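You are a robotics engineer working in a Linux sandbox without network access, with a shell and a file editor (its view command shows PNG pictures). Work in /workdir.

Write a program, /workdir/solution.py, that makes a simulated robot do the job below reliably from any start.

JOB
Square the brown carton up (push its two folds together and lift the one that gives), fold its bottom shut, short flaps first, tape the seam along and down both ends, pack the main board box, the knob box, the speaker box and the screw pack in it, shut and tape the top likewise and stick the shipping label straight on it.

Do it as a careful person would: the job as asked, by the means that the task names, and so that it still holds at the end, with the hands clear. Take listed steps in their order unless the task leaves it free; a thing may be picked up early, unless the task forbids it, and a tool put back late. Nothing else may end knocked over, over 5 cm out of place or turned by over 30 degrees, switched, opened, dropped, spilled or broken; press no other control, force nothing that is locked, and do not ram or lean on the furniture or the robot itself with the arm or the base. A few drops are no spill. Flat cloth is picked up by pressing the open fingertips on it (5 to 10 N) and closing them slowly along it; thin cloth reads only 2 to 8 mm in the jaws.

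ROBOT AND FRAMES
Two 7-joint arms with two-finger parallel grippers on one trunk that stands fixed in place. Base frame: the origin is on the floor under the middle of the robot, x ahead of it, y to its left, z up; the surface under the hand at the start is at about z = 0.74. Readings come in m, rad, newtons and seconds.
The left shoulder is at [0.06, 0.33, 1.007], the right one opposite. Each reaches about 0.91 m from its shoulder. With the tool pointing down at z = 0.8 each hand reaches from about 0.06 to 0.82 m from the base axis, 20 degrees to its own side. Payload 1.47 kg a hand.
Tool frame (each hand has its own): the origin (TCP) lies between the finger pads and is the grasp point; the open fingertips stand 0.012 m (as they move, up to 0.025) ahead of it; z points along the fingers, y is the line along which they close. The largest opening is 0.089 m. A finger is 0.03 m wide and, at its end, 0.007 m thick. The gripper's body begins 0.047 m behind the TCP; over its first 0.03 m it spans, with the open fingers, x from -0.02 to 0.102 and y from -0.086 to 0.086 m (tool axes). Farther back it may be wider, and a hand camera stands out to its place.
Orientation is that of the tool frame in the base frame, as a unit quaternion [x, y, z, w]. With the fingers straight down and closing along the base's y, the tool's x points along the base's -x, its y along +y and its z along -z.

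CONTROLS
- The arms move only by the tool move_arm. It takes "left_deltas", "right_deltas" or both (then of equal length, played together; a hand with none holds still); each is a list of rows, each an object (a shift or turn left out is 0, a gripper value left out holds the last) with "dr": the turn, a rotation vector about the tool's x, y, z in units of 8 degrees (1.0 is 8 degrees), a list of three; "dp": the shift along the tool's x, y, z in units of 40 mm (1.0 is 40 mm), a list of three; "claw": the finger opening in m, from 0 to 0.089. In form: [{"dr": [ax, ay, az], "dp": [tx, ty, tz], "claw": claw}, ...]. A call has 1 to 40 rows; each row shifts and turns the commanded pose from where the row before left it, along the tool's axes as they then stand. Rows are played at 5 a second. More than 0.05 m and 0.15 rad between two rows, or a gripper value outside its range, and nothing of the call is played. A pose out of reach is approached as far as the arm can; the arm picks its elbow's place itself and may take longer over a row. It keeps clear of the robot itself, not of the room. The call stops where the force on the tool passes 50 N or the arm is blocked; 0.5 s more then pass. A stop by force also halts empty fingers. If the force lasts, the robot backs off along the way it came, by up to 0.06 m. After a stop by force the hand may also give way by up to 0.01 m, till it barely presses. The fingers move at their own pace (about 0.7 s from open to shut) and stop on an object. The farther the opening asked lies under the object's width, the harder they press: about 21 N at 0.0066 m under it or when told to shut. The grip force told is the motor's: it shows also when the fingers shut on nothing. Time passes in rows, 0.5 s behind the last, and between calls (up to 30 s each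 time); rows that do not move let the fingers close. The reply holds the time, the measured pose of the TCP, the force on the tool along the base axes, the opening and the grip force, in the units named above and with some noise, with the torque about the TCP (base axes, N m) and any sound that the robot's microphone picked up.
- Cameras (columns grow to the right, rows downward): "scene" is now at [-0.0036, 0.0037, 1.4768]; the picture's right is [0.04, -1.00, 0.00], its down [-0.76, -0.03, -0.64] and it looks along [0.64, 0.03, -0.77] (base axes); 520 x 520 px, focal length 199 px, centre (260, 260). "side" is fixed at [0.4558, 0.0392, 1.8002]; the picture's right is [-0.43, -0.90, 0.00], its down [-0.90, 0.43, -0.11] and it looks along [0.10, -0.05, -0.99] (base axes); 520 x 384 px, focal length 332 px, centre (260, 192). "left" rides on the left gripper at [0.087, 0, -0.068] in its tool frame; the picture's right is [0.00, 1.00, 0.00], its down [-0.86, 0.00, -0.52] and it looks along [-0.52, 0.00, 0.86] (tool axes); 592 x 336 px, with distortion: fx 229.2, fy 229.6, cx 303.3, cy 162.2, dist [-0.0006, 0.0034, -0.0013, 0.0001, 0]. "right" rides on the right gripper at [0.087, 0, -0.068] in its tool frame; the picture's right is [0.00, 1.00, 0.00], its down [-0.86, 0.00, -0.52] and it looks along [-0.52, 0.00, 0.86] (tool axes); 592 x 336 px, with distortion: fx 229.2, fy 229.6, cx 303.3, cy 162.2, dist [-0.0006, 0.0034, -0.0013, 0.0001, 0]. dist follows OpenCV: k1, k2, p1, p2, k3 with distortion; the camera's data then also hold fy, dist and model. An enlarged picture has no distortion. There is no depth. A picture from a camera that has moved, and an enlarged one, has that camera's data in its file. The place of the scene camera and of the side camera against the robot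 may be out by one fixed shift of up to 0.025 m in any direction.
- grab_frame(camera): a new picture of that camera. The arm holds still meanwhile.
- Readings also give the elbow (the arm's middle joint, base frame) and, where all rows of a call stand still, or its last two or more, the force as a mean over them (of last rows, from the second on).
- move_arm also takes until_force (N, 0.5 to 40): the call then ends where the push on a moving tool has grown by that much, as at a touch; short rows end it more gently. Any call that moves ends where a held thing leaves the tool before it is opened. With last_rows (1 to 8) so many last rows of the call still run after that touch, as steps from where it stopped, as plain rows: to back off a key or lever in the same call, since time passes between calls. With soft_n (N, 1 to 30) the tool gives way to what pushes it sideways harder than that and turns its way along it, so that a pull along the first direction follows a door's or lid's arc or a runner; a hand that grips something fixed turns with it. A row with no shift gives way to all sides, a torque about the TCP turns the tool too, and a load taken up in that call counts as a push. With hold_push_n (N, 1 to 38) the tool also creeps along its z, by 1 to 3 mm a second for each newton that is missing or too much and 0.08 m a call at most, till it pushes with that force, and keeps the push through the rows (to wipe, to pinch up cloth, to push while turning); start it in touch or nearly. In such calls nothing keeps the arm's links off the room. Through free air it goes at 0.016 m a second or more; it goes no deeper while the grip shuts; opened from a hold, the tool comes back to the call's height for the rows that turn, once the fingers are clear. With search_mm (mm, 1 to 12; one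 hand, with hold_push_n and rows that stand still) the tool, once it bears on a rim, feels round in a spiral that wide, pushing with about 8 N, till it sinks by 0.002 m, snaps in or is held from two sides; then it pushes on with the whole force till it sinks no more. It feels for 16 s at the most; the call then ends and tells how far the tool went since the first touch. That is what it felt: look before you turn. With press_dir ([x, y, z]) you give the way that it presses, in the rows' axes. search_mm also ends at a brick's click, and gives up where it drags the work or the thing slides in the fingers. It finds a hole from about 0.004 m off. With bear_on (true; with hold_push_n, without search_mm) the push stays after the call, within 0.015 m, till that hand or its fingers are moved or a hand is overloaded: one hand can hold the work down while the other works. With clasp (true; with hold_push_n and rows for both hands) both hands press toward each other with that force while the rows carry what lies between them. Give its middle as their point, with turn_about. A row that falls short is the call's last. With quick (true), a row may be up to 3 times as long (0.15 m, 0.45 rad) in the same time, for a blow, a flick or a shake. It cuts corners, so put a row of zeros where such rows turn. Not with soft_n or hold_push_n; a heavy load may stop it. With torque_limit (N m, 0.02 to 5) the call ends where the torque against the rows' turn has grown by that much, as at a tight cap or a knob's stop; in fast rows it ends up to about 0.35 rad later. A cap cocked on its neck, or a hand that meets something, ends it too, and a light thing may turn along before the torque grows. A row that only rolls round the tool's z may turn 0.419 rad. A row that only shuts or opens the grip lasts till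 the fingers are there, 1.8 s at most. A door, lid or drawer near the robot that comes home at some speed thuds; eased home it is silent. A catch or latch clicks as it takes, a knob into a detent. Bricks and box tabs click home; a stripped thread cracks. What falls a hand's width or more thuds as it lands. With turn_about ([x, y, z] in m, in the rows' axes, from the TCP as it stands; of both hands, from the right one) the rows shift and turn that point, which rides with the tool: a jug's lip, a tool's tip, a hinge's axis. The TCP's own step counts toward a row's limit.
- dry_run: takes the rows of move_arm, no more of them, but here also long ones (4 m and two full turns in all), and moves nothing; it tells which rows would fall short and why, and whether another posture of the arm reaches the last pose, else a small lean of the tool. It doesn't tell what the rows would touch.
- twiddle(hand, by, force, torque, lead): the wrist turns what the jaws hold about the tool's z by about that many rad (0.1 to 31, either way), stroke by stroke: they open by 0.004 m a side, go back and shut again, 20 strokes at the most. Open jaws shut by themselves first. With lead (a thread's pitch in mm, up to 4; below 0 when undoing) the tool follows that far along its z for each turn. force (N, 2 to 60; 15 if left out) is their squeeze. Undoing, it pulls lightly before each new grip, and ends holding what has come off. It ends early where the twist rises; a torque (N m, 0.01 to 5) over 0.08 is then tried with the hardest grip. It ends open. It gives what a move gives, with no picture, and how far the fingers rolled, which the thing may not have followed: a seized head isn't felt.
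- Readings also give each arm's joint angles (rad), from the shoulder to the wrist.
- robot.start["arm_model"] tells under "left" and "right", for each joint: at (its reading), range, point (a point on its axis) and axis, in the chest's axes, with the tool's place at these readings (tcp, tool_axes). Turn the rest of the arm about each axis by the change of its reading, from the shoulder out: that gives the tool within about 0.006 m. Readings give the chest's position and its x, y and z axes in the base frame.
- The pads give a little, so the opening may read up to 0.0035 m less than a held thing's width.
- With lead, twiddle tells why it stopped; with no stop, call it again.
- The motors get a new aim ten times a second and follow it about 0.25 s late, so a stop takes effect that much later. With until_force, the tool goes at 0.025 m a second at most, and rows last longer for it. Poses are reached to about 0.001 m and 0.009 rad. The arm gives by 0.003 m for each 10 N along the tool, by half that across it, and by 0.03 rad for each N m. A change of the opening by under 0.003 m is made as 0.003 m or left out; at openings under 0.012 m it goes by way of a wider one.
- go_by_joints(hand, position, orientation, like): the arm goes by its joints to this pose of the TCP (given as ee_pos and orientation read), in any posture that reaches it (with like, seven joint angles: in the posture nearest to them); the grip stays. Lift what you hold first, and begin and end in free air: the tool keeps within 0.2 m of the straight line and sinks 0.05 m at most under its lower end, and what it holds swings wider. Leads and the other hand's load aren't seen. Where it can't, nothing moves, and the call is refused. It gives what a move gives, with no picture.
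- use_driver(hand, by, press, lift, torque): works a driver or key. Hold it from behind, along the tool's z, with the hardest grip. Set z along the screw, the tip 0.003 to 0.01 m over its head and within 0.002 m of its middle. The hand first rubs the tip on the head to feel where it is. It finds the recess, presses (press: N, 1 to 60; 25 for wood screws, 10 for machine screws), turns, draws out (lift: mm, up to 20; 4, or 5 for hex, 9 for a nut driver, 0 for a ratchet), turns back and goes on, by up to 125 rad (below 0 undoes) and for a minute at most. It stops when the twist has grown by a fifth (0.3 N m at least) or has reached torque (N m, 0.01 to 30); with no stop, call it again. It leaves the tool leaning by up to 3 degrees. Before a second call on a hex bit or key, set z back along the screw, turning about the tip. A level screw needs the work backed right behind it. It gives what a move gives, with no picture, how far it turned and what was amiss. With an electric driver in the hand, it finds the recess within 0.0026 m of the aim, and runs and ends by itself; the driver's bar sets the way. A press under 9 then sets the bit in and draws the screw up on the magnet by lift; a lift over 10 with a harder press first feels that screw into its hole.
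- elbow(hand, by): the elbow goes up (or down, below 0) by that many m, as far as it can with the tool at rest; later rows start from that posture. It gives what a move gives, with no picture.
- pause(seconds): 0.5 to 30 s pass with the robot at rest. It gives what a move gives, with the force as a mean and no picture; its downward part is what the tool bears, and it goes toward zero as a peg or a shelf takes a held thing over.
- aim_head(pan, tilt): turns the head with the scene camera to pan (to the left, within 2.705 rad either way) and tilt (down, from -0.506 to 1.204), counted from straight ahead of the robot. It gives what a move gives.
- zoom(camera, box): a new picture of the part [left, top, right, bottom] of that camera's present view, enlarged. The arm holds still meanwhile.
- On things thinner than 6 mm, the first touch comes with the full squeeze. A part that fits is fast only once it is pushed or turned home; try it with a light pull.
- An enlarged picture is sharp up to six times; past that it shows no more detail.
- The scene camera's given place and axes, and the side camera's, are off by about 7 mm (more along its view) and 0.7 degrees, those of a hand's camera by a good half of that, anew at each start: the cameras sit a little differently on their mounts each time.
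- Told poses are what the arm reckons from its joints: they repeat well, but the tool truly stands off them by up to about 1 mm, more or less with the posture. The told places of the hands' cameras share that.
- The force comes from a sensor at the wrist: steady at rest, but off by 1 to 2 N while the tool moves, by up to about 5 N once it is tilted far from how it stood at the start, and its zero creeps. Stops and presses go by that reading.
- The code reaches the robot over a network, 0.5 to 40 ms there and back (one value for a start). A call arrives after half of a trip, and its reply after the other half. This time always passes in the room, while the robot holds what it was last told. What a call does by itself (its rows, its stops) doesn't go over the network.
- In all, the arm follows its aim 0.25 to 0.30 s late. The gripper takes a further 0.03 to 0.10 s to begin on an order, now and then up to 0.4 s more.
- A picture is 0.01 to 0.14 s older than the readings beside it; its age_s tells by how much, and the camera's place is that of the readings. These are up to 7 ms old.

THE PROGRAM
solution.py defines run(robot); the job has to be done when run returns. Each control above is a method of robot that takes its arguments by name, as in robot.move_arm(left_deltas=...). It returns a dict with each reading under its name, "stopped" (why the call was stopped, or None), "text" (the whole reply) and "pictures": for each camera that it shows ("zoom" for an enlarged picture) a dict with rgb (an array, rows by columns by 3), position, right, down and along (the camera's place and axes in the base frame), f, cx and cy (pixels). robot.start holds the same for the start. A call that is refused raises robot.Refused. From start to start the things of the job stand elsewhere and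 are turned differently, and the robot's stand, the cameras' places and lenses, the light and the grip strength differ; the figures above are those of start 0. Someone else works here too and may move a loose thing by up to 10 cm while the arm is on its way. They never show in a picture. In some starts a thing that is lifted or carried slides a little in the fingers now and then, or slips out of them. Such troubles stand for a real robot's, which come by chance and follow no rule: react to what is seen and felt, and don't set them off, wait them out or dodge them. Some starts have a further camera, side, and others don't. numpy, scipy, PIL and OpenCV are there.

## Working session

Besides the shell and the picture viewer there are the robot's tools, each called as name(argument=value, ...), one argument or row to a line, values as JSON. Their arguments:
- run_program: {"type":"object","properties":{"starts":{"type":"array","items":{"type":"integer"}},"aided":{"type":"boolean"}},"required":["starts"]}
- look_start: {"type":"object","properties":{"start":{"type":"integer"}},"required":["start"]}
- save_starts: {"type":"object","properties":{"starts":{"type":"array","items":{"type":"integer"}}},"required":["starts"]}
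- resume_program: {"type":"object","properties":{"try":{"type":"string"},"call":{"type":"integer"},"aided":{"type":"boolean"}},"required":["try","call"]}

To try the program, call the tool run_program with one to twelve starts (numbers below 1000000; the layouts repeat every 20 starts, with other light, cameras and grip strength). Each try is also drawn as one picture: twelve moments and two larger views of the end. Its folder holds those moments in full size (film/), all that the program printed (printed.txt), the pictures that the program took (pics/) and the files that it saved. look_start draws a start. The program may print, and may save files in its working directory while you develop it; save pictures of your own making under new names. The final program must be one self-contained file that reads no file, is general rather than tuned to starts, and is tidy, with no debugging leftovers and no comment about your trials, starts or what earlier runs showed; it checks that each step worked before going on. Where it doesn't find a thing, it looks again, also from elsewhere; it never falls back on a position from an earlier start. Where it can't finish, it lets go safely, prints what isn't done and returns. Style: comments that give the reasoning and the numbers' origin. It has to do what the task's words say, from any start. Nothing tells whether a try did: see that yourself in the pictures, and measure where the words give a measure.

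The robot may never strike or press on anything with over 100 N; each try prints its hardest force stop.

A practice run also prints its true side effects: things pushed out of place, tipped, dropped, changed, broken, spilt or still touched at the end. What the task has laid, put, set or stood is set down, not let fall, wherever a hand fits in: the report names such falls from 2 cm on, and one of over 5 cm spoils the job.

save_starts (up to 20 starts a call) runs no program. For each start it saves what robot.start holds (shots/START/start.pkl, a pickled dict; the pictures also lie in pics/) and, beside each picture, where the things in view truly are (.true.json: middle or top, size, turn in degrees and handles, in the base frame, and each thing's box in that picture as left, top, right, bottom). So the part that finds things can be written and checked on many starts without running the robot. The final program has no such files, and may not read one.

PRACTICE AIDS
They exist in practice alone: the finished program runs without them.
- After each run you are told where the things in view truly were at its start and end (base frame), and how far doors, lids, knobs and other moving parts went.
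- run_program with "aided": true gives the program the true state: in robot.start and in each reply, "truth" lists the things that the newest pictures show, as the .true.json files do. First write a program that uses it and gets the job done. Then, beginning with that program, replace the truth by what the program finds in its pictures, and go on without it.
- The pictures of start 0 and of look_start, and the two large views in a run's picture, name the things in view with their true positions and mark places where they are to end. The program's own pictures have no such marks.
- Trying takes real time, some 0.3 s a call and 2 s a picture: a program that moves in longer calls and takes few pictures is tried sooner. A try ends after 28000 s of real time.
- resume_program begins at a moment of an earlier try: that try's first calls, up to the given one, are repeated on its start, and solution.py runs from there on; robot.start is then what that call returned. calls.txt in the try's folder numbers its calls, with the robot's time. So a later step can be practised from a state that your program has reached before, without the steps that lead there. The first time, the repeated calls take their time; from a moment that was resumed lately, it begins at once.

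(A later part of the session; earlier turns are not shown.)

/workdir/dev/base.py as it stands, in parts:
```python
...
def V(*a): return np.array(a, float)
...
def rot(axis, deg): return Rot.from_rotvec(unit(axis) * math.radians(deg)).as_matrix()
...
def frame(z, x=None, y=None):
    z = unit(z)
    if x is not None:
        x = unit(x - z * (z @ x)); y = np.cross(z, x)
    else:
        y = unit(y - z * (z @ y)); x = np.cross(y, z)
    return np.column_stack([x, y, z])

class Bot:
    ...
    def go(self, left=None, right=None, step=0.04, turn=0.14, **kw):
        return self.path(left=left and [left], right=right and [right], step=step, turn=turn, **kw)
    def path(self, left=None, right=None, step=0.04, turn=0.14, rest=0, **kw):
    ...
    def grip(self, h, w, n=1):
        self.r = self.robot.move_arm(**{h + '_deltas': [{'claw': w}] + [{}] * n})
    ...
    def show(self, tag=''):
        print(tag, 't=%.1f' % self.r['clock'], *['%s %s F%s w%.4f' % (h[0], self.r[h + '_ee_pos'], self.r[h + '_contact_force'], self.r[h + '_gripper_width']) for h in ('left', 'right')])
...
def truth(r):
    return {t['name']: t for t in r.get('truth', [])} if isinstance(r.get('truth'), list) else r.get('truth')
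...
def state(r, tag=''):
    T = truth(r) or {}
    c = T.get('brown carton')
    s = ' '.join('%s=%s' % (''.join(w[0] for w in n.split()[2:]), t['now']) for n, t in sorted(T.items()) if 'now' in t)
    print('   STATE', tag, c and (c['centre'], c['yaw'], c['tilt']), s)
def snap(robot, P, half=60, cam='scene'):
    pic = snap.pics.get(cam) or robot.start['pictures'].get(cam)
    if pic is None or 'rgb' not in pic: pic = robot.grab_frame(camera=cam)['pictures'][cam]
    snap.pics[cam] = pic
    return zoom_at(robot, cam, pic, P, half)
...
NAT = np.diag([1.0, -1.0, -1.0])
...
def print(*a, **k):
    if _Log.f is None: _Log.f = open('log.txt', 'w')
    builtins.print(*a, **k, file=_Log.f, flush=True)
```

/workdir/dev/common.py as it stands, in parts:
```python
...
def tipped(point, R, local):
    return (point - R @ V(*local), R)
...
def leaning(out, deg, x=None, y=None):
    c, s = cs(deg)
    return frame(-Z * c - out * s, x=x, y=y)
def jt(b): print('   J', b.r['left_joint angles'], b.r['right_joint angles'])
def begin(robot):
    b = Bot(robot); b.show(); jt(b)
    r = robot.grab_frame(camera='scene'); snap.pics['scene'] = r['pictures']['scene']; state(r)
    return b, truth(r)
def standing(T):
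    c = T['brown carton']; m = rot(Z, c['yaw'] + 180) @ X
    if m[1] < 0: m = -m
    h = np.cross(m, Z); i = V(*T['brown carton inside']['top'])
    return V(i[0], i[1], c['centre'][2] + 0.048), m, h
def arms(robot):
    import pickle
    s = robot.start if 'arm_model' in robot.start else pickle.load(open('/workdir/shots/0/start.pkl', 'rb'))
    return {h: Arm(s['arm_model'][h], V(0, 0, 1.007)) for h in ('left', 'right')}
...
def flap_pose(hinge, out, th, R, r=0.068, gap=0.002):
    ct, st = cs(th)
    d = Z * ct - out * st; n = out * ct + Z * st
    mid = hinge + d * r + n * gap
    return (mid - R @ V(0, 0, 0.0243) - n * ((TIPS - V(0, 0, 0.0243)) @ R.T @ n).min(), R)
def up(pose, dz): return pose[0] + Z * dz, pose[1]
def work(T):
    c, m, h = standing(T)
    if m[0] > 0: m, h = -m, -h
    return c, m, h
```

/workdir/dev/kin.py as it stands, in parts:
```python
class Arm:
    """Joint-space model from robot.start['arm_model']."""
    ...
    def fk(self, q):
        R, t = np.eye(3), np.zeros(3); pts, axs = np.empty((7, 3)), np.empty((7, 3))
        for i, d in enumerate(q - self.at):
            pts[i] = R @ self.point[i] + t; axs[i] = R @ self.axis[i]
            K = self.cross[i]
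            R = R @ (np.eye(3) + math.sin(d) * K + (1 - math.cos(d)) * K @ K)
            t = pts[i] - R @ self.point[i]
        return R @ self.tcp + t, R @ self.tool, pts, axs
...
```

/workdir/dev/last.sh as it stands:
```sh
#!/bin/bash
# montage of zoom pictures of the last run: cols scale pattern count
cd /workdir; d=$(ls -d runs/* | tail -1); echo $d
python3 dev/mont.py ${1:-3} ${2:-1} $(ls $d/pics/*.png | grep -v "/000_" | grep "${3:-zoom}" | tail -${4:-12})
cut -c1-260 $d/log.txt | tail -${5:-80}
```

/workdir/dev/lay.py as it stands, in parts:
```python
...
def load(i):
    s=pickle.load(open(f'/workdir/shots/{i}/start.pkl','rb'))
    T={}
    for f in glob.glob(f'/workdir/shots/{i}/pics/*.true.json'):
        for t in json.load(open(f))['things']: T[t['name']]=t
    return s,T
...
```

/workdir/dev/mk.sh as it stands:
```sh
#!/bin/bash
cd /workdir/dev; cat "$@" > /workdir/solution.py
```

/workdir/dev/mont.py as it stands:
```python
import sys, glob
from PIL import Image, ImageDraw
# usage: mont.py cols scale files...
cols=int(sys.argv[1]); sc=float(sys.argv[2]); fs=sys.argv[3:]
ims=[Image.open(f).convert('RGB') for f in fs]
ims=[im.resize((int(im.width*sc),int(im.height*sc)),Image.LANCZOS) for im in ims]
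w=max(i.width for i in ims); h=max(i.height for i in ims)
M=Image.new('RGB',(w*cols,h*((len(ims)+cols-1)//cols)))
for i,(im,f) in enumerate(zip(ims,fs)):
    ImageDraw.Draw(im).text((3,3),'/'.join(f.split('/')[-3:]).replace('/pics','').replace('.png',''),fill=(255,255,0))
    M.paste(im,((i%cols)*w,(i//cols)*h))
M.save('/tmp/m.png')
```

```bash
cd /workdir; dev/last.sh 3 0.7 zoom 9 70; cat runs/017_start10/calls.txt | sed -n 70,100p | cut -c1-150
```

```text
runs/017_start10
 t=179.5 l [0.3485, -0.0332, 0.8794] F[-0.2, -0.4, -0.5] w0.0596 r [0.5518, -0.3056, 0.8785] F[-0.2, 0.0, -0.1] w0.0596
   J [-0.721, 1.7, 1.747, 2.637, 1.079, -0.859, 1.499] [-0.185, 1.311, 0.269, 0.422, 0.199, 2.393, 1.365]
   STATE  ([0.375, -0.227, 0.879], -52.0, 90) bbf=0.1 btf=0.7 bw=91.3 lbf=0.0 ltf=0.0 lw=88.7 rbf=-0.0 rtf=0.0 rw=88.7
[ 0.448 -0.17   0.927] [-0.6157  0.788   0.    ] [ 0.788   0.6157 -0.    ]
   STATE  ([0.375, -0.227, 0.879], -52.0, 90) bbf=0.1 bw=91.3 fbf=0.0 lbf=0.0 ltf=0.0 lw=88.7 rbf=-0.0 rtf=0.0 rw=88.7
   STATE  ([0.375, -0.227, 0.879], -52.0, 90) bbf=0.1 bw=91.3 fbf=0.0 ftf=0.8 lbf=0.0 lw=88.7 rbf=-0.0 rtf=0.0 rw=88.7
   posture left [-0.2946 -0.5393 -0.0043  2.0099 -0.0021  1.671  -0.2985] 6.174177459181832e-16
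   J [-0.281, -0.539, -0.012, 2.009, -0.007, 1.67, -0.291] [-0.197, 0.005, 0.089, 1.738, 0.068, 1.459, 0.787]
   STATE  ([0.375, -0.227, 0.879], -52.0, 90) bbf=0.1 bw=91.3 fbf=0.0 ftf=0.8 lbf=0.0 lw=88.7 rbf=-0.0 rtf=0.0 rw=88.7
[ 0.448 -0.17   0.927] [-0.6157  0.788   0.    ] [ 0.788   0.6157 -0.    ]
   J [-0.164, -0.628, 0.293, 2.189, 0.169, 1.56, 0.077] [-0.047, -0.522, 0.278, 2.22, 0.138, 1.428, 1.082]
   STATE  ([0.375, -0.227, 0.879], -52.0, 90) bbf=0.1 bw=91.3 fbf=0.0 ftf=0.8 lbf=0.0 ltf=0.0 lw=88.7 rbf=-0.0 rw=88.7
pinched t=199.3 l [0.3498, 0.2498, 1.0996] F[-0.3, -0.2, 0.1] w0.0596 r [0.3762, -0.2261, 1.0071] F[0.0, -0.3, 0.0] w0.0036
   STATE  ([0.376, -0.226, 0.879], -52.0, 90) bbf=0.1 bw=91.3 fbf=-0.1 ftf=0.8 lbf=0.0 ltf=0.0 lw=88.7 rbf=-0.0 rw=88.7
turned t=204.7 l [0.3498, 0.2498, 1.0996] F[-0.4, 0.0, 0.2] w0.0596 r [0.5166, -0.25, 1.008] F[0.0, -0.3, 0.1] w0.0036
   STATE  ([0.516, -0.251, 0.88], 10.0, 90) bbf=0.1 bw=97.1 fbf=-0.2 ftf=0.8 lbf=0.0 ltf=0.0 lw=82.9 rbf=-0.0 rw=82.9
   STATE  ([0.516, -0.252, 0.879], 10.0, 90) bbf=0.1 bw=97.1 fbf=-0.2 ftf=0.8 lbf=0.0 ltf=0.0 lw=82.9 rbf=-0.0 rw=82.9
[ 0.501 -0.162  0.927] [-0.9848 -0.1736  0.    ] [-0.1736  0.9848 -0.    ]
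   !! ['left hand out of reach, approached as far as the arm can: row 12 (row 12: the arm would meet the other arm; short by 0.035 m and 0.052 rad)']
   J [-0.742, -0.698, 1.588, 1.658, 0.216, 1.187, 1.054] [0.169, 0.363, 0.213, 1.311, -0.11, 1.306, 0.206]
   !! ['left hand out of reach, approached as far as the arm can: row 1 (row 1: the arm would meet the other arm; short by 0.021 m and 0.017 rad)']
   !! ['left hand out of reach, approached as far as the arm can: row 1 (row 1: the arm would meet the other arm; short by 0.008 m and 0.0 rad)']
short 45 t=211.9 l [0.3364, -0.1588, 1.0676] F[-0.3, -0.4, -0.1] w0.0000 r [0.645, -0.1363, 1.0475] F[-0.1, -0.1, -0.1] w0.0000
   STATE  ([0.516, -0.252, 0.879], 10.0, 90) bbf=0.1 bw=97.1 fbf=-0.2 lbf=0.0 ltf=0.0 lw=82.9 rbf=-0.0 rtf=0.0 rw=82.9
   !! ['left hand out of reach, approached as far as the arm can: row 1 (row 1: the arm would meet the other arm; short by 0.008 m and 0.0 rad)']
short 90 t=212.7 l [0.3374, -0.1589, 1.0677] F[-0.3, -0.4, -0.2] w0.0000 r [0.6393, -0.1376, 1.0436] F[-0.3, -0.1, -0.1] w0.0000
   STATE  ([0.516, -0.252, 0.879], 10.0, 90) bbf=0.1 bw=97.1 fbf=-0.2 lbf=0.0 ltf=0.0 lw=82.9 rbf=-0.0 rtf=0.0 rw=82.9
   !! ['left hand out of reach, approached as far as the arm can: row 1 (row 1: the arm would meet the other arm; short by 0.007 m and 0.0 rad)', 'stopped in row 1 (left hand): the arm was blocked (arm near the other arm); the commanded pose is now the measure
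short 125 t=213.4 l [0.3372, -0.159, 1.0677] F[-0.1, -0.4, -0.3] w0.0000 r [0.6394, -0.1376, 1.0439] F[0.0, -0.1, -0.3] w0.0000
   STATE  ([0.516, -0.252, 0.879], 10.0, 90) bbf=0.1 bw=97.1 fbf=-0.2 lbf=0.0 ltf=0.0 lw=82.9 rbf=-0.0 rtf=0.0 rw=82.9
   J [-0.754, -0.707, 1.602, 1.66, 0.223, 1.175, 1.058] [0.159, 0.342, 0.211, 1.428, -0.101, 1.225, 0.206]
   !! ['left hand out of reach, approached as far as the arm can: row 1 (row 1: the arm would meet the other arm; short by 0.005 m and 0.0 rad)']
short 60 t=222.7 l [0.3396, -0.1595, 1.0633] F[-0.2, -0.4, -0.2] w0.0000 r [0.6348, -0.1384, 1.0399] F[0.1, 0.5, 3.2] w0.0000
   STATE  ([0.516, -0.252, 0.879], 10.0, 90) bbf=0.1 bw=97.1 fbf=-0.2 lbf=0.0 ltf=0.0 lw=82.9 rbf=1.2 rtf=0.0 rw=82.9
   J [-0.754, -0.918, 1.236, 1.859, 0.613, 1.276, 2.155] [-0.012, -0.056, 0.269, 1.869, 0.279, 1.311, -1.562]
hold t=229.9 l [0.3901, -0.0518, 1.0202] F[-0.3, -0.4, 0.0] w0.0000 r [0.4986, -0.1511, 0.9422] F[-0.3, -0.1, -0.2] w0.0848
   STATE  ([0.516, -0.252, 0.879], 10.0, 90) bbf=0.1 btf=0.7 bw=97.1 fbf=-0.2 lbf=0.0 ltf=0.0 lw=82.9 rbf=1.3 rw=82.9
long 10 t=232.0 l [0.395, -0.0845, 1.0267] F[-0.3, -0.3, -0.1] w0.0000 r [0.4987, -0.1511, 0.9423] F[-0.2, -0.1, -0.2] w0.0848
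   STATE  ([0.518, -0.259, 0.879], 13.0, 90) bbf=0.1 btf=0.7 bw=99.6 fbf=-0.2 lbf=0.0 ltf=0.0 lw=80.4 rbf=1.3 rw=80.4
long 30 t=234.2 l [0.3997, -0.1087, 1.0172] F[-0.1, -0.3, -0.1] w0.0000 r [0.4987, -0.1511, 0.9423] F[-0.3, 0.0, -0.1] w0.0848
   STATE  ([0.525, -0.274, 0.879], 20.0, 90) bbf=0.4 btf=0.7 bw=102.9 fbf=-0.2 lbf=0.0 ltf=0.0 lw=77.1 rbf=1.3 rw=77.1
long 45 t=236.3 l [0.4033, -0.1253, 1.0083] F[-0.1, -0.2, 0.1] w0.0000 r [0.4987, -0.1511, 0.9423] F[-0.3, -0.1, -0.1] w0.0848
   STATE  ([0.531, -0.284, 0.879], 24.0, 90) bbf=0.4 btf=0.7 bw=104.7 fbf=-0.2 lbf=0.0 lw=75.3 rbf=1.3 rtf=0.0 rw=75.3
long 60 t=238.5 l [0.4056, -0.1395, 0.9933] F[-0.3, -0.3, 0.2] w0.0000 r [0.4987, -0.1511, 0.9423] F[-0.1, -0.2, -0.1] w0.0848
   STATE  ([0.538, -0.293, 0.879], 27.0, 90) bbf=0.5 btf=0.7 bw=105.6 fbf=-0.2 lbf=0.0 lw=74.4 rbf=1.2 rtf=0.0 rw=74.4
   STATE  ([0.538, -0.293, 0.879], 27.0, 90) bbf=0.5 btf=0.7 bw=105.6 fbf=-0.2 lbf=0.0 ltf=0.0 lw=74.4 rbf=1.2 rw=74.4
long 88 t=243.2 l [0.4091, -0.1551, 0.9609] F[-0.7, 0.4, 5.7] w0.0000 r [0.5016, -0.1717, 1.0749] F[-0.1, -0.1, -0.2] w0.0848
   STATE  ([0.547, -0.303, 0.879], 31.0, 90) bbf=0.5 btf=-0.2 bw=106.4 fbf=-0.2 lbf=0.0 ltf=0.0 lw=73.6 rbf=1.2 rw=73.6
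pin t=245.3 l [0.4086, -0.1551, 0.9421] F[-0.1, -0.4, 0.0] w0.0000 r [0.5017, -0.1718, 1.0749] F[0.0, 0.2, -0.4] w0.0848
   STATE  ([0.548, -0.305, 0.879], 31.0, 90) bbf=1.4 btf=-1.1 bw=106.5 fbf=-0.2 lbf=0.0 ltf=0.0 lw=73.5 rbf=1.2 rw=73.5
long r 30 t=250.4 l [0.4084, -0.155, 0.9415] F[-0.2, -0.4, -0.1] w0.0000 r [0.5236, -0.2357, 1.0153] F[-0.2, -0.2, -0.3] w0.0000
   STATE  ([0.55, -0.309, 0.879], 33.0, 90) bbf=1.4 btf=-1.1 bw=105.8 fbf=-1.1 lbf=0.0 ltf=0.0 lw=74.2 rbf=1.2 rw=74.2
long r 60 t=252.9 l [0.4084, -0.155, 0.9414] F[-0.3, -0.2, 0.0] w0.0000 r [0.5182, -0.2017, 0.9865] F[-0.1, 0.0, -0.1] w0.0000
   STATE  ([0.55, -0.309, 0.879], 33.0, 90) bbf=1.4 btf=-1.1 bw=105.8 fbf=-1.1 lbf=0.0 ltf=0.0 lw=74.2 rbf=1.2 rw=74.2
long r 88 t=254.9 l [0.4084, -0.155, 0.9414] F[-0.3, -0.4, -0.1] w0.0000 r [0.5166, -0.1913, 0.9601] F[-0.2, -0.3, 0.0] w0.0000
   STATE  ([0.55, -0.309, 0.879], 33.0, 90) bbf=1.4 btf=-1.1 bw=105.8 fbf=-1.1 lbf=0.0 ltf=0.0 lw=74.2 rbf=1.2 rw=74.2
pin t=257.0 l [0.4084, -0.155, 0.9414] F[-0.3, -0.4, -0.1] w0.0000 r [0.5163, -0.1913, 0.9438] F[-0.1, 0.0, -0.4] w0.0000
   STATE  ([0.55, -0.309, 0.879], 33.0, 90) bbf=1.4 btf=-1.1 bw=105.8 fbf=-1.1 lbf=0.0 lw=74.2 rbf=1.2 rtf=0.0 rw=74.2
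slid t=259.4 l [0.4112, -0.1778, 0.9485] F[-0.2, -0.3, 0.0] w0.0000 r [0.5164, -0.1913, 0.9437] F[-0.2, 0.2, -0.2] w0.0000
   STATE  ([0.559, -0.317, 0.879], 37.0, 90) bbf=1.4 btf=-1.1 bw=106.7 fbf=-1.1 lbf=0.0 lw=73.3 rbf=1.2 rtf=0.0 rw=73.3
pin t=261.5 l [0.4127, -0.1777, 0.933] F[-0.2, -0.4, -0.2] w0.0000 r [0.5164, -0.1913, 0.9437] F[0.2, 0.0, -0.1] w0.0000
   STATE  ([0.559, -0.318, 0.879], 37.0, 90) bbf=1.4 btf=-1.1 bw=106.8 fbf=-1.1 lbf=0.0 lw=73.2 rbf=1.2 rtf=0.0 rw=73.2
right off t=262.9 l [0.4127, -0.1778, 0.933] F[-0.1, -0.5, -0.1] w0.0000 r [0.5168, -0.1918, 1.0648] F[-0.1, -0.3, -0.6] w0.0000
   STATE  ([0.559, -0.318, 0.879], 37.0, 90) bbf=1.4 btf=-1.1 bw=106.8 fbf=-1.1 lbf=0.0 ltf=0.0 lw=73.2 rbf=1.2 rw=73.2
   J [-1.082, -1.093, 1.679, 1.611, 0.792, 1.124, 2.339] [-0.063, -0.009, 0.148, 1.819, 0.447, 1.395, -1.754]
at gun t=269.9 l [0.4127, -0.1778, 0.933] F[0.0, -0.4, 0.0] w0.0000 r [0.5377, -0.5775, 0.7775] F[-0.1, -0.4, -0.6] w0.0400
gripped t=271.4 l [0.4127, -0.1777, 0.933] F[-0.1, -0.3, -0.1] w0.0000 r [0.5376, -0.5774, 0.7776] F[-0.7, 0.8, -0.3] w0.0220
lifted t=274.0 l [0.4128, -0.1778, 0.933] F[0.0, -0.5, -0.1] w0.0000 r [0.5393, -0.5781, 0.8774] F[-0.2, -0.1, -4.3] w0.0220
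[-0.02, 0.25, 0.0] 25.0
{'name': 'blue tape gun', 'centre': [0.583, -0.571, 0.869], 'size': [0.307, 0.125, 0.058], 'yaw': -13.0, 'tilt': 0, 'foot_top_z': [0.84, 0.898], 'handles': [[0.488, -0.567, 0.869]]}
70 171.5 s move_arm
71 172.8 s move_arm
72 174.0 s move_arm
73 176.2 s move_arm
74 179.5 s move_arm
75 179.5 s zoom
76 179.6 s grab_frame
77 181.7 s move_arm
78 183.1 s move_arm
79 185.8 s move_arm
80 192.8 s go_by_joints
81 194.5 s move_arm
82 194.5 s grab_frame
83 196.4 s move_arm
84 197.8 s move_arm
85 199.3 s move_arm
86 204.7 s move_arm
87 206.2 s move_arm
88 207.1 s move_arm
89 207.2 s zoom
90 210.3 s move_arm
91 211.2 s move_arm
92 211.9 s move_arm
93 212.7 s move_arm
94 212.7 s zoom
95 213.4 s move_arm
96 213.4 s zoom
97 221.9 s pause
98 222.7 s move_arm
99 223.8 s move_arm
100 226.8 s move_arm
```

View /workdir/runs/017_start10/film.png

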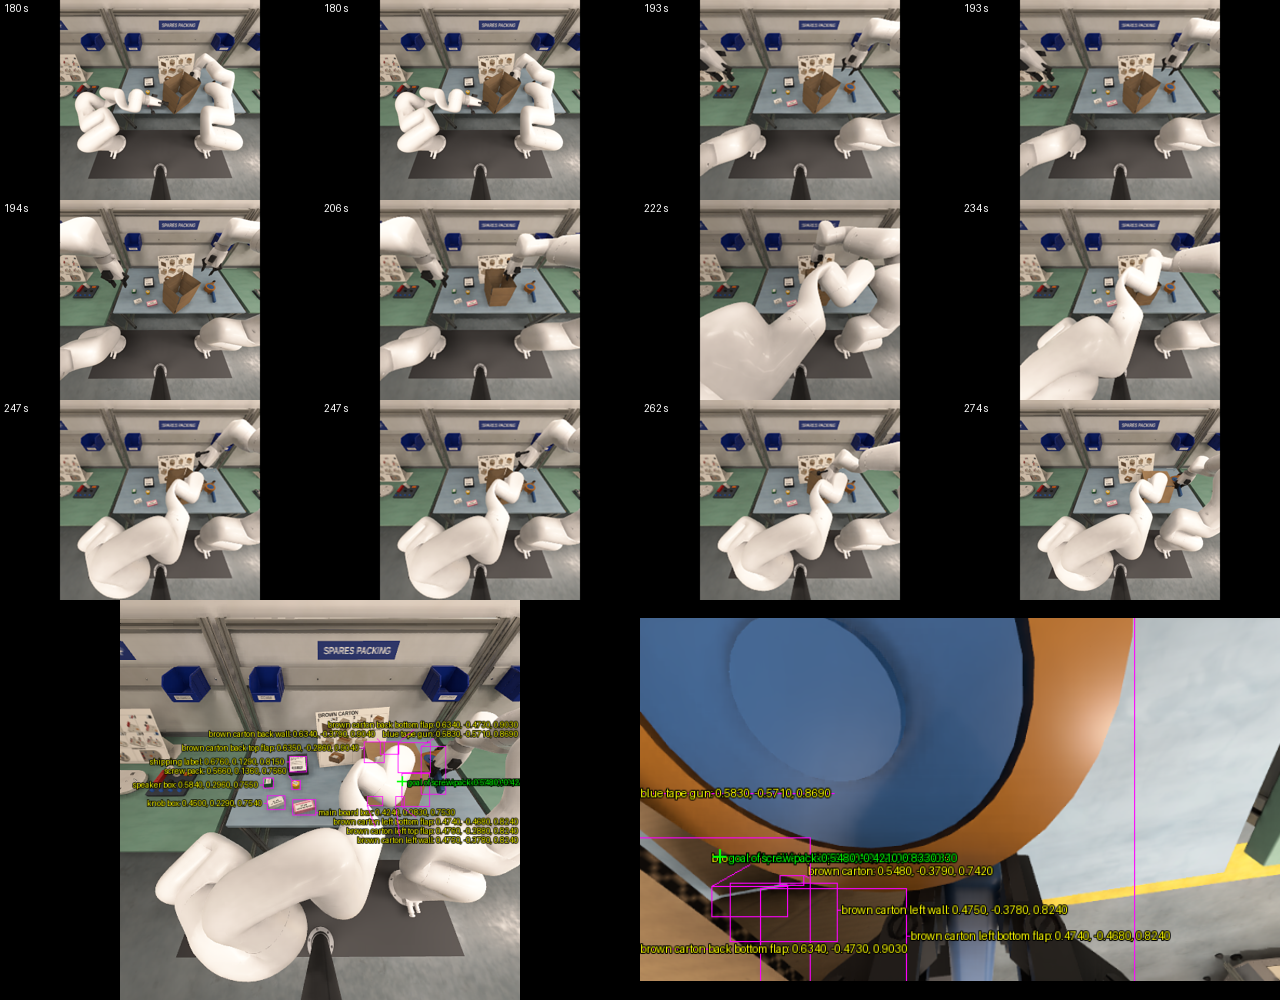

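```bash
cd /workdir/dev; cat > t6.py <<'E'
exec(open('/workdir/dev/base.py').read()); del print
exec(open('/workdir/dev/kin.py').read())
import pickle
s=pickle.load(open('/workdir/shots/0/start.pkl','rb'))
A={h: Arm(s['arm_model'][h], V(0, 0, 1.007)) for h in ('left', 'right')}
def chain(h,q):
    p,R,pts,ax=A[h].fk(V(*q)); return np.vstack([pts,p])
for ql,qr in (([-0.742,-0.698,1.588,1.658,0.216,1.187,1.054],[0.169,0.363,0.213,1.311,-0.11,1.306,0.206]),([-0.754, -0.707, 1.602, 1.66, 0.223, 1.175, 1.058],[0.159, 0.342, 0.211, 1.428, -0.101, 1.225, 0.206])):
    L,R=chain('left',ql),chain('right',qr)
    print(L,R,sep='\n')
    t=np.linspace(0,1,21)[:,None]
    D=np.zeros((7,7))
    for i in range(7):
        for j in range(7):
            a=L[i]+(L[i+1]-L[i])*t; b=R[j]+(R[j+1]-R[j])*t
            D[i,j]=np.linalg.norm(a[:,None]-b[None],axis=2).min()
    print(D.round(3))
E
python3 t6.py
cat > e11.py <<'E'
def run(robot):
    b, T = begin(robot); A = arms(robot)
    c, m, h = standing(T); print(c, m, h)
    def short(out, th): return flap_pose(c + out * 0.115, out, th, leaning(out, 40 - min(th, 90) * 0.25, x=-out), r=0.066)
    def shorts(a, z):
        ths = np.linspace(a, z, 10)[1:]
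        b.path(left=[short(m, t) for t in ths], right=[short(-m, t) for t in ths], step=0.01, rest=2); b.show('short %d' % z); state(b.r)
    def short(out, th): return flap_pose(c + out * 0.115, out, th, leaning(out, np.interp(th, (0, 90), (15, 18)), x=out) if out @ m < 0 else leaning(out, 40 - min(th, 90) * 0.25, x=-out), r=0.066)
    b.go(left=up(short(m, -20), 0.09), right=up(short(-m, -20), 0.09), claw=0.0); jt(b)
    if not b.go(left=short(m, -20), right=short(-m, -20)): return
    shorts(-20, 45); shorts(45, 90); snap(robot, c, 70); shorts(90, 125); jt(b); snap(robot, c, 70); robot.pause(seconds=10); shorts(125, 60)
    b.go(left=up(b.cmd['left'], 0.1), right=up(b.cmd['right'], 0.1))
    b.go(left=(V(0.35, 0.25, 1.1), NAT))
    r = snap(robot, c, 70); state(r); c, m, h = standing(truth(r)); print(c, m, h)
    if abs(c[0] - 0.448) > 0.02: return
    def pinch(c, m):
        h = np.cross(m, Z)
        return (c - h * 0.091 + Z * 0.08, frame(-Z, x=-m))
    b.go(right=up(pinch(c, m), 0.06)); jt(b); state(b.r)
    b.go(right=pinch(c, m), claw=0.04, step=0.015); b.grip('right', 0.0, 2); b.show('pinched'); state(b.r)
    c1 = V(0.5, -0.16, c[2])
    b.path(right=[up(pinch(c + (c1 - c) * t, rot(Z, 62 * t) @ m), 0.002) for t in np.linspace(0, 1, 8)], step=0.01, turn=0.07, rest=2); b.show('turned'); state(b.r)
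    b.grip('right', 0.04, 2); b.go(right=up(b.cmd['right'], 0.07), claw=0.04)
    r = snap(robot, c, 70); state(r); c, m, h = work(truth(r)); print(c, m, h)
    RH = leaning(-h, 15, x=h); RL = leaning(m, 25, x=h)
    def long_l(th): return flap_pose(c + h * 0.091 + m * 0.08, h, th, RL, r=np.interp(th, (0, 40), (0.078, 0.068)))
    def long_r(th): return flap_pose(c - h * 0.091 - m * 0.01, -h, th, leaning(-h, 25, x=h), r=0.07)
    hold = tipped(c + Z * 0.001, RH, (-0.015, 0, 0.014))
    if not b.go(left=up(long_l(-15), 0.06), right=up(hold, 0.12)): return
    jt(b)
    if not b.go(left=long_l(-15), right=up(hold, 0.04), claw=dict(left=0.0, right=0.085)): return
    b.go(right=up(hold, -0.002), step=0.008, rest=2); b.show('hold'); state(snap(robot, c, 70))
    for a, z in ((-15, 10), (10, 30), (30, 45), (45, 60)):
        if not b.path(left=[long_l(t) for t in np.linspace(a, z, 4)[1:]], step=0.006, rest=2): return
        b.show('long %d' % z); state(b.r)
    snap(robot, c, 70)
    b.go(right=(hold[0] + Z * 0.13 - h * 0.02, None), step=0.02); state(b.r)
    b.path(left=[long_l(t) for t in np.linspace(60, 88, 4)[1:]], step=0.006, rest=2); b.show('long 88'); state(b.r)
    b.go(left=up(b.cmd['left'], -0.015), step=0.002, until_force=10); b.show('pin'); state(snap(robot, c, 70))
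    b.go(right=up(long_r(-15), 0.06), claw=0.0); b.go(right=long_r(-15))
    for a, z in ((-15, 30), (30, 60), (60, 88)):
        if not b.path(right=[long_r(t) for t in np.linspace(a, z, 5)[1:]], step=0.008, rest=2): return
        b.show('long r %d' % z); state(b.r)
    b.go(right=up(b.cmd['right'], -0.015), step=0.002, until_force=8); b.show('pin'); state(snap(robot, c, 70))
    p = b.cmd['left'][0]
    b.path(left=[(p + Z * 0.006, None), (p + Z * 0.006 - h * 0.023, None)], step=0.005, rest=2); b.show('slid'); state(b.r)
    b.go(left=up(b.cmd['left'], -0.015), step=0.002, until_force=12); b.show('pin'); state(b.r)
    b.go(right=up(b.cmd['right'], 0.12)); b.show('right off'); state(snap(robot, c, 70)); jt(b)
    g = V(0.581, -0.57, 0.769); Rg = rot(Z, -13)
    Rh = Rg @ NAT; p = g + Rg @ V(-0.04, -0.017, 0.009)
    b.go(right=(p + Z * 0.3, Rh), claw=0.04)
    b.go(right=(p + Z * 0.05, Rh)); b.go(right=(p, Rh), step=0.01, rest=2); b.show('at gun')
    b.grip('right', 0.0, 3); b.show('gripped')
    robot.grab_frame(camera='right')
    b.go(right=(p + Z * 0.1, Rh), step=0.015, rest=3); b.show('lifted'); print(b.r['right_torque'], b.r['right_gripper_force'])
    r = robot.grab_frame(camera='right'); print(truth(r).get('blue tape gun'))
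E
./mk.sh base.py kin.py common.py e11.py
```

```text
[[ 0.06    0.33    1.007 ]
 [ 0.06    0.33    1.007 ]
 [-0.0788  0.2028  1.2315]
 [-0.0439  0.1636  1.2309]
 [ 0.1654 -0.1165  1.2634]
 [ 0.1654 -0.1165  1.2634]
 [ 0.2579 -0.1686  1.2008]
 [ 0.3365 -0.1557  1.074 ]]
[[ 0.06   -0.33    1.007 ]
 [ 0.06   -0.33    1.007 ]
 [ 0.1626 -0.3124  1.2809]
 [ 0.208  -0.2934  1.2627]
 [ 0.5342 -0.1711  1.307 ]
 [ 0.5342 -0.1711  1.307 ]
 [ 0.62   -0.14    1.2242]
 [ 0.6453 -0.1353  1.0767]]
[[0.66  0.659 0.69  0.688 0.752 0.752 0.751]
 [0.595 0.562 0.571 0.574 0.719 0.719 0.751]
 [0.552 0.513 0.521 0.523 0.672 0.672 0.73 ]
 [0.35  0.197 0.182 0.181 0.375 0.375 0.457]
 [0.35  0.197 0.182 0.181 0.375 0.375 0.457]
 [0.321 0.182 0.147 0.123 0.296 0.296 0.364]
 [0.317 0.187 0.148 0.123 0.291 0.291 0.305]]
[[ 0.06    0.33    1.007 ]
 [ 0.06    0.33    1.007 ]
 [-0.0788  0.1997  1.2298]
 [-0.0438  0.1607  1.2287]
 [ 0.1662 -0.1194  1.2572]
 [ 0.1662 -0.1194  1.2572]
 [ 0.2587 -0.1716  1.1947]
 [ 0.3376 -0.1587  1.068 ]]
[[ 0.06   -0.33    1.007 ]
 [ 0.06   -0.33    1.007 ]
 [ 0.157  -0.3144  1.283 ]
 [ 0.2031 -0.2959  1.2658]
 [ 0.5321 -0.1735  1.2764]
 [ 0.5321 -0.1735  1.2764]
 [ 0.6166 -0.1427  1.1923]
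 [ 0.6395 -0.1382  1.0443]]
[[0.66  0.659 0.692 0.688 0.741 0.741 0.745]
 [0.591 0.559 0.568 0.571 0.712 0.712 0.745]
 [0.548 0.51  0.519 0.52  0.667 0.667 0.728]
 [0.344 0.197 0.18  0.179 0.37  0.37  0.456]
 [0.344 0.197 0.18  0.179 0.37  0.37  0.456]
 [0.316 0.185 0.152 0.122 0.285 0.285 0.359]
 [0.313 0.192 0.154 0.122 0.275 0.275 0.295]]
```

resume_program(
  try="017_start10",
  call=82,
  aided=true,
)

```text
start 10: the program ran to its end; ended at 289 s after 51 calls; force stops 0; side effects: sk carton back bottom is still touched; sk gun is still touched; picture: runs/018_start10/film.png
truly, at the start (base frame, m): brown carton middle [0.445, -0.116, 0.742], turned -88.0 degrees; main board box middle [0.423, 0.09, 0.753], turned 17.0 degrees; brown carton inside top [0.403, -0.117, 0.833], turned -88.0 degrees; knob box middle [0.45, 0.229, 0.754], turned 26.0 degrees; speaker box middle [0.584, 0.296, 0.755], turned 97.0 degrees; screw pack middle [0.566, 0.136, 0.756], turned -119.0 degrees; shipping label middle [0.676, 0.129, 0.815], turned -84.0 degrees; brown carton left wall middle [0.444, -0.091, 0.749], turned to 2.0 degrees (shut 90.0, open 0.0); brown carton left bottom flap middle [0.354, -0.094, 0.749], turned to 0.0 degrees (shut 90.0, open 0.0); brown carton front bottom flap middle [0.351, -0.119, 0.742], turned to 0.0 degrees (shut 90.0, open 0.0); brown carton left top flap middle [0.534, -0.087, 0.749], turned to 0.0 degrees (shut 90.0, open 0.0); brown carton front top flap middle [0.539, -0.112, 0.742], turned to 0.0 degrees (shut 90.0, open 0.0); brown carton back wall middle [0.452, -0.295, 0.752], turned to 178.0 degrees (shut 90.0, open 0.0); brown carton back bottom flap middle [0.358, -0.299, 0.752], turned to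 0.0 degrees (shut 90.0, open 0.0); brown carton back top flap middle [0.546, -0.292, 0.752], turned to 0.0 degrees (shut 90.0, open 0.0); label feeder middle [0.702, 0.131, 0.777], turned -84.0 degrees
truly, at the end (base frame, m): brown carton middle [0.587, -0.306, 0.879], turned 35.0 degrees; main board box middle [0.424, 0.083, 0.753], turned 17.0 degrees; brown carton inside top [0.533, -0.231, 0.921], turned 35.0 degrees; knob box middle [0.45, 0.229, 0.754], turned 26.0 degrees; speaker box middle [0.584, 0.296, 0.755], turned 97.0 degrees; screw pack middle [0.566, 0.136, 0.756], turned -119.0 degrees; shipping label middle [0.676, 0.129, 0.815], turned -84.0 degrees; blue tape gun middle [0.58, -0.57, 0.868], turned -13.0 degrees; brown carton back bottom flap middle [0.486, -0.154, 0.973], turned to 1.6 degrees (shut 90.0, open 0.0); brown carton back wall middle [0.485, -0.153, 0.879], turned to 91.9 degrees (shut 90.0, open 0.0); brown carton left bottom flap middle [0.475, -0.274, 0.941], turned to 66.9 degrees (shut 90.0, open 0.0); brown carton left wall middle [0.44, -0.297, 0.879], turned to 88.1 degrees (shut 90.0, open 0.0); brown carton back top flap middle [0.485, -0.152, 0.785], turned to -1.2 degrees (shut 90.0, open 0.0); brown carton right bottom flap middle [0.594, -0.187, 0.933], turned to 78.3 degrees (shut 90.0, open 0.0); brown carton left top flap middle [0.44, -0.297, 0.789], turned to 0.0 degrees (shut 90.0, open 0.0); brown carton front bottom flap middle [0.587, -0.306, 0.973], turned to -0.6 degrees (shut 90.0, open 0.0)
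truly, parts that move: brown carton left wall turns from 90 (shut) to 0 (open) degrees: 2 at the start, 2 to 88.9 on the way, 88.1 at the end; brown carton left bottom flap turns from 90 (shut) to 0 (open) degrees: 0 at the start, 0 to 112.3 on the way, 66.9 at the end; brown carton front bottom flap turns from 90 (shut) to 0 (open) degrees: 0 at the start, -0.6 to 0.1 on the way, -0.6 at the end; brown carton left top flap turns from 90 (shut) to 0 (open) degrees: 0 at the start, 0 to 0 on the way, 0 at the end; brown carton front top flap turns from 90 (shut) to 0 (open) degrees: 0 at the start, 0 to 1.4 on the way, 1.4 at the end; brown carton back wall turns from 90 (shut) to 0 (open) degrees: 178 at the start, 91.1 to 178 on the way, 91.9 at the end; brown carton back bottom flap turns from 90 (shut) to 0 (open) degrees: 0 at the start, 0 to 8.8 on the way, 1.6 at the end; brown carton back top flap turns from 90 (shut) to 0 (open) degrees: 0 at the start, -1.4 to 0.7 on the way, -1.2 at the end
```

```bash
cd /workdir; dev/last.sh 3 0.7 zoom 9 70
```

```text
runs/018_start10
 t=194.5 l [0.3494, 0.2492, 1.0993] F[-0.4, 0.0, 0.4] w0.0596 r [0.5245, -0.3644, 1.0671] F[-0.1, -0.1, -0.2] w0.0596
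   J [-0.164, -0.628, 0.295, 2.189, 0.169, 1.56, 0.079] [-0.197, 0.005, 0.087, 1.738, 0.068, 1.459, 0.787]
   STATE  ([0.375, -0.227, 0.879], -52.0, 90) bbf=0.1 bw=91.3 fbf=0.0 ftf=0.8 lbf=0.0 lw=88.7 rbf=-0.0 rtf=0.0 rw=88.7
[ 0.448 -0.17   0.927] [-0.6157  0.788   0.    ] [ 0.788   0.6157 -0.    ]
   J [0.342, -0.635, 0.534, 2.505, 0.693, 0.483, -0.499] [-0.147, 0.187, 0.133, 1.431, 0.178, 1.689, 0.897]
short 45 t=202.4 l [0.3962, -0.1034, 1.0008] F[-0.9, 1.5, 2.0] w0.0000 r [0.4994, -0.2344, 1.0059] F[1.1, -2.6, 3.6] w0.0000
   STATE  ([0.362, -0.21, 0.879], -52.0, 90) bbf=0.1 bw=91.3 fbf=0.0 lbf=50.3 ltf=0.0 lw=88.7 rbf=30.6 rtf=0.0 rw=88.7
short 90 t=205.1 l [0.4136, -0.1256, 0.9577] F[-0.6, 0.2, 2.7] w0.0000 r [0.4832, -0.2126, 0.9613] F[-0.1, 0.9, 6.1] w0.0000
   STATE  ([0.363, -0.21, 0.879], -52.0, 90) bbf=0.1 bw=91.3 fbf=0.0 lbf=86.1 ltf=0.0 lw=88.7 rbf=76.1 rtf=0.0 rw=88.7
short 125 t=207.9 l [0.4112, -0.123, 0.9249] F[0.6, -2.8, 2.1] w0.0000 r [0.4857, -0.2154, 0.9271] F[-0.6, 0.9, 5.3] w0.0000
   STATE  ([0.363, -0.21, 0.879], -52.0, 90) bbf=0.1 bw=91.3 fbf=0.0 lbf=112.0 ltf=0.0 lw=88.7 rbf=129.0 rtf=0.0 rw=88.7
   J [0.063, 0.3, 0.895, 2.023, -0.389, 0.648, 0.271] [-0.058, 0.065, 0.194, 2.079, 0.281, 1.175, 0.911]
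short 60 t=221.4 l [0.4052, -0.1151, 0.9843] F[-0.3, -0.5, -0.1] w0.0000 r [0.4899, -0.2229, 0.9881] F[-0.3, -0.1, -0.5] w0.0000
   STATE  ([0.362, -0.21, 0.879], -53.0, 90) bbf=0.1 bw=91.1 fbf=0.0 lbf=67.2 ltf=0.0 lw=88.9 rbf=78.3 rtf=0.0 rw=88.9
   STATE  ([0.362, -0.21, 0.879], -53.0, 90) bbf=0.1 btf=0.5 bw=91.1 fbf=0.0 lbf=67.2 lw=88.9 rbf=78.3 rtf=0.0 rw=88.9
[ 0.435 -0.155  0.927] [-0.6018  0.7986  0.    ] [ 0.7986  0.6018 -0.    ]
   J [-0.286, -0.651, 0.37, 2.187, 0.223, 1.576, 0.014] [0.0, -0.552, 0.286, 2.243, 0.147, 1.433, 1.15]
   STATE  ([0.362, -0.21, 0.879], -53.0, 90) bbf=0.1 bw=91.1 fbf=0.0 ftf=0.9 lbf=67.2 ltf=0.0 lw=88.9 rbf=78.3 rw=88.9
pinched t=229.5 l [0.3494, 0.2493, 1.0989] F[-0.1, -0.3, 0.2] w0.0000 r [0.3631, -0.2096, 1.0071] F[-0.1, 0.4, -0.3] w0.0036
   STATE  ([0.363, -0.21, 0.879], -53.0, 90) bbf=0.1 bw=91.1 fbf=0.1 ftf=0.9 lbf=67.2 ltf=0.0 lw=88.9 rbf=78.3 rw=88.9
turned t=234.8 l [0.3495, 0.2493, 1.0989] F[-0.2, -0.3, 0.2] w0.0000 r [0.5141, -0.2502, 1.0094] F[-0.1, -0.3, -0.4] w0.0036
   STATE  ([0.514, -0.251, 0.881], 9.0, 91) bbf=0.1 bw=92.1 fbf=-0.6 ftf=0.9 lbf=67.1 ltf=0.0 lw=87.9 rbf=78.2 rw=87.9
   STATE  ([0.515, -0.253, 0.879], 9.0, 90) bbf=0.1 bw=92.2 fbf=-0.6 ftf=0.9 lbf=67.1 ltf=0.0 lw=87.8 rbf=78.2 rw=87.8
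[ 0.5   -0.162  0.927] [-0.9877 -0.1564  0.    ] [-0.1564  0.9877 -0.    ]
   J [-0.798, -1.026, 1.189, 1.864, 0.733, 1.335, 2.061] [0.173, -0.051, 0.086, 1.838, 0.274, 1.34, -1.525]
hold t=243.8 l [0.3906, -0.0495, 1.0204] F[-0.2, -0.5, 0.2] w0.0000 r [0.4984, -0.1522, 0.9439] F[1.1, 0.1, 1.8] w0.0857
   STATE  ([0.514, -0.253, 0.879], 9.0, 90) bbf=0.1 btf=0.6 bw=92.1 fbf=-0.6 ftf=0.9 lbf=88.4 lw=87.9 rbf=88.4 rw=87.9
long 10 t=246.0 l [0.3952, -0.0827, 1.0259] F[-0.9, 1.6, 0.2] w0.0000 r [0.4982, -0.1524, 0.944] F[-0.2, -1.5, 1.8] w0.0857
   STATE  ([0.515, -0.256, 0.879], 10.0, 90) bbf=6.6 btf=0.4 bw=92.1 fbf=-0.6 ftf=1.4 lbf=88.3 lw=87.9 rbf=88.3 rw=87.9
long 30 t=248.1 l [0.3993, -0.1069, 1.0183] F[-0.4, 1.9, 1.8] w0.0000 r [0.4983, -0.1524, 0.9442] F[0.5, -1.5, 2.4] w0.0860
   STATE  ([0.53, -0.268, 0.879], 16.0, 90) bbf=8.8 btf=-0.4 bw=92.1 fbf=-0.6 lbf=88.1 ltf=0.0 lw=87.9 rbf=88.0 rw=87.9
long 45 t=250.2 l [0.4016, -0.1233, 1.0077] F[-1.2, 1.7, 1.6] w0.0000 r [0.4982, -0.1524, 0.944] F[0.2, -1.3, 2.0] w0.0857
   STATE  ([0.546, -0.276, 0.879], 21.0, 90) bbf=7.2 btf=-0.6 bw=92.1 fbf=-0.6 lbf=88.1 ltf=0.0 lw=87.9 rbf=88.2 rw=87.9
long 60 t=252.4 l [0.4036, -0.139, 0.9927] F[-2.2, 1.0, 0.6] w0.0000 r [0.4982, -0.1523, 0.944] F[0.7, -0.8, 2.0] w0.0857
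   STATE  ([0.562, -0.282, 0.879], 27.0, 90) bbf=4.9 btf=-1.1 bw=92.1 fbf=-0.6 lbf=88.2 ltf=0.0 lw=87.9 rbf=88.3 rw=87.9
   STATE  ([0.565, -0.284, 0.879], 27.0, 90) bbf=1.4 btf=-1.1 bw=92.1 fbf=-0.6 lbf=67.2 ltf=0.0 lw=87.9 rbf=85.7 rw=87.9
long 88 t=257.1 l [0.4072, -0.1537, 0.9601] F[0.1, 0.0, 3.7] w0.0000 r [0.5012, -0.1715, 1.0753] F[-0.1, -0.2, -0.3] w0.0851
   STATE  ([0.574, -0.293, 0.879], 30.0, 90) bbf=1.4 btf=-1.4 bw=92.1 fbf=-0.6 lbf=67.0 ltf=0.0 lw=87.9 rbf=84.7 rw=87.9
pin t=259.3 l [0.4077, -0.1534, 0.9419] F[-0.1, -0.4, 0.1] w0.0000 r [0.5013, -0.1715, 1.0753] F[0.1, -0.1, -0.2] w0.0851
   STATE  ([0.576, -0.295, 0.879], 31.0, 90) bbf=1.4 btf=-1.4 bw=92.0 fbf=-0.6 lbf=67.0 ltf=0.0 lw=88.0 rbf=82.8 rw=88.0
long r 30 t=264.3 l [0.4076, -0.1534, 0.9422] F[-0.2, -0.4, 0.1] w0.0000 r [0.5218, -0.2351, 1.015] F[-0.2, 0.0, -0.4] w0.0000
   STATE  ([0.576, -0.295, 0.879], 31.0, 90) bbf=1.4 btf=-1.4 bw=92.0 fbf=-0.6 lbf=67.0 ltf=0.0 lw=88.0 rbf=82.8 rw=88.0
long r 60 t=266.9 l [0.4076, -0.1534, 0.9422] F[-0.2, -0.4, 0.1] w0.0000 r [0.5161, -0.2021, 0.9871] F[0.0, -0.3, -0.1] w0.0000
   STATE  ([0.576, -0.295, 0.879], 31.0, 90) bbf=1.4 btf=-1.4 bw=92.0 fbf=-0.6 lbf=67.0 ltf=0.0 lw=88.0 rbf=82.8 rw=88.0
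long r 88 t=268.8 l [0.4076, -0.1535, 0.9422] F[-0.1, -0.4, 0.2] w0.0000 r [0.5154, -0.1916, 0.9598] F[0.0, 0.0, -0.4] w0.0000
   STATE  ([0.576, -0.295, 0.879], 31.0, 90) bbf=1.4 btf=-1.4 bw=92.0 fbf=-0.6 lbf=67.0 ltf=0.0 lw=88.0 rbf=82.8 rw=88.0
pin t=271.0 l [0.4076, -0.1535, 0.9422] F[-0.2, -0.5, 0.0] w0.0000 r [0.5142, -0.1917, 0.9438] F[0.1, 0.2, -0.3] w0.0000
   STATE  ([0.576, -0.295, 0.879], 31.0, 90) bbf=1.4 btf=-1.4 bw=92.0 fbf=-0.6 lbf=67.0 ltf=0.0 lw=88.0 rbf=82.8 rw=88.0
slid t=273.4 l [0.4102, -0.1758, 0.9478] F[-0.2, -0.5, 0.0] w0.0000 r [0.5142, -0.1917, 0.9437] F[-0.1, 0.0, -0.1] w0.0000
   STATE  ([0.586, -0.306, 0.879], 35.0, 90) bbf=1.5 btf=-1.4 bw=92.0 fbf=-0.6 lbf=66.9 lw=88.0 rbf=82.7 rtf=0.0 rw=88.0
pin t=275.5 l [0.4106, -0.1759, 0.9367] F[-0.8, -0.9, 5.3] w0.0000 r [0.5141, -0.1917, 0.9437] F[-0.1, -0.1, -0.3] w0.0000
   STATE  ([0.587, -0.306, 0.879], 35.0, 90) bbf=1.2 btf=-1.4 bw=92.0 fbf=-0.6 lbf=66.9 ltf=0.0 lw=88.0 rbf=80.8 rw=88.0
right off t=276.9 l [0.4105, -0.1758, 0.9366] F[-1.0, -0.6, 4.9] w0.0000 r [0.5144, -0.192, 1.0636] F[0.2, 0.2, -0.3] w0.0000
   STATE  ([0.586, -0.306, 0.879], 35.0, 90) bbf=1.1 btf=-1.3 bw=92.0 fbf=-0.6 lbf=66.9 ltf=0.0 lw=88.0 rbf=79.7 rw=88.0
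   J [-1.059, -1.126, 1.632, 1.632, 0.859, 1.141, 2.283] [0.091, -0.026, -0.002, 1.845, 0.442, 1.374, -1.738]
at gun t=284.5 l [0.4106, -0.1764, 0.9363] F[-0.6, -0.2, 5.6] w0.0000 r [0.5375, -0.5769, 0.7777] F[0.1, 0.0, -0.2] w0.0400
gripped t=286.3 l [0.4106, -0.1764, 0.9363] F[-0.5, -0.3, 5.5] w0.0000 r [0.5374, -0.5769, 0.7781] F[-1.4, 0.4, 3.4] w0.0220
lifted t=289.0 l [0.4105, -0.1767, 0.9363] F[-0.4, -0.2, 5.6] w0.0000 r [0.5364, -0.577, 0.8775] F[0.1, 0.0, -4.3] w0.0220
[-0.03, 0.3, 0.0] 25.1
{'name': 'blue tape gun', 'centre': [0.58, -0.57, 0.868], 'size': [0.307, 0.125, 0.058], 'yaw': -13.0, 'tilt': 0, 'foot_top_z': [0.839, 0.897], 'handles': [[0.485, -0.566, 0.868]]}
```

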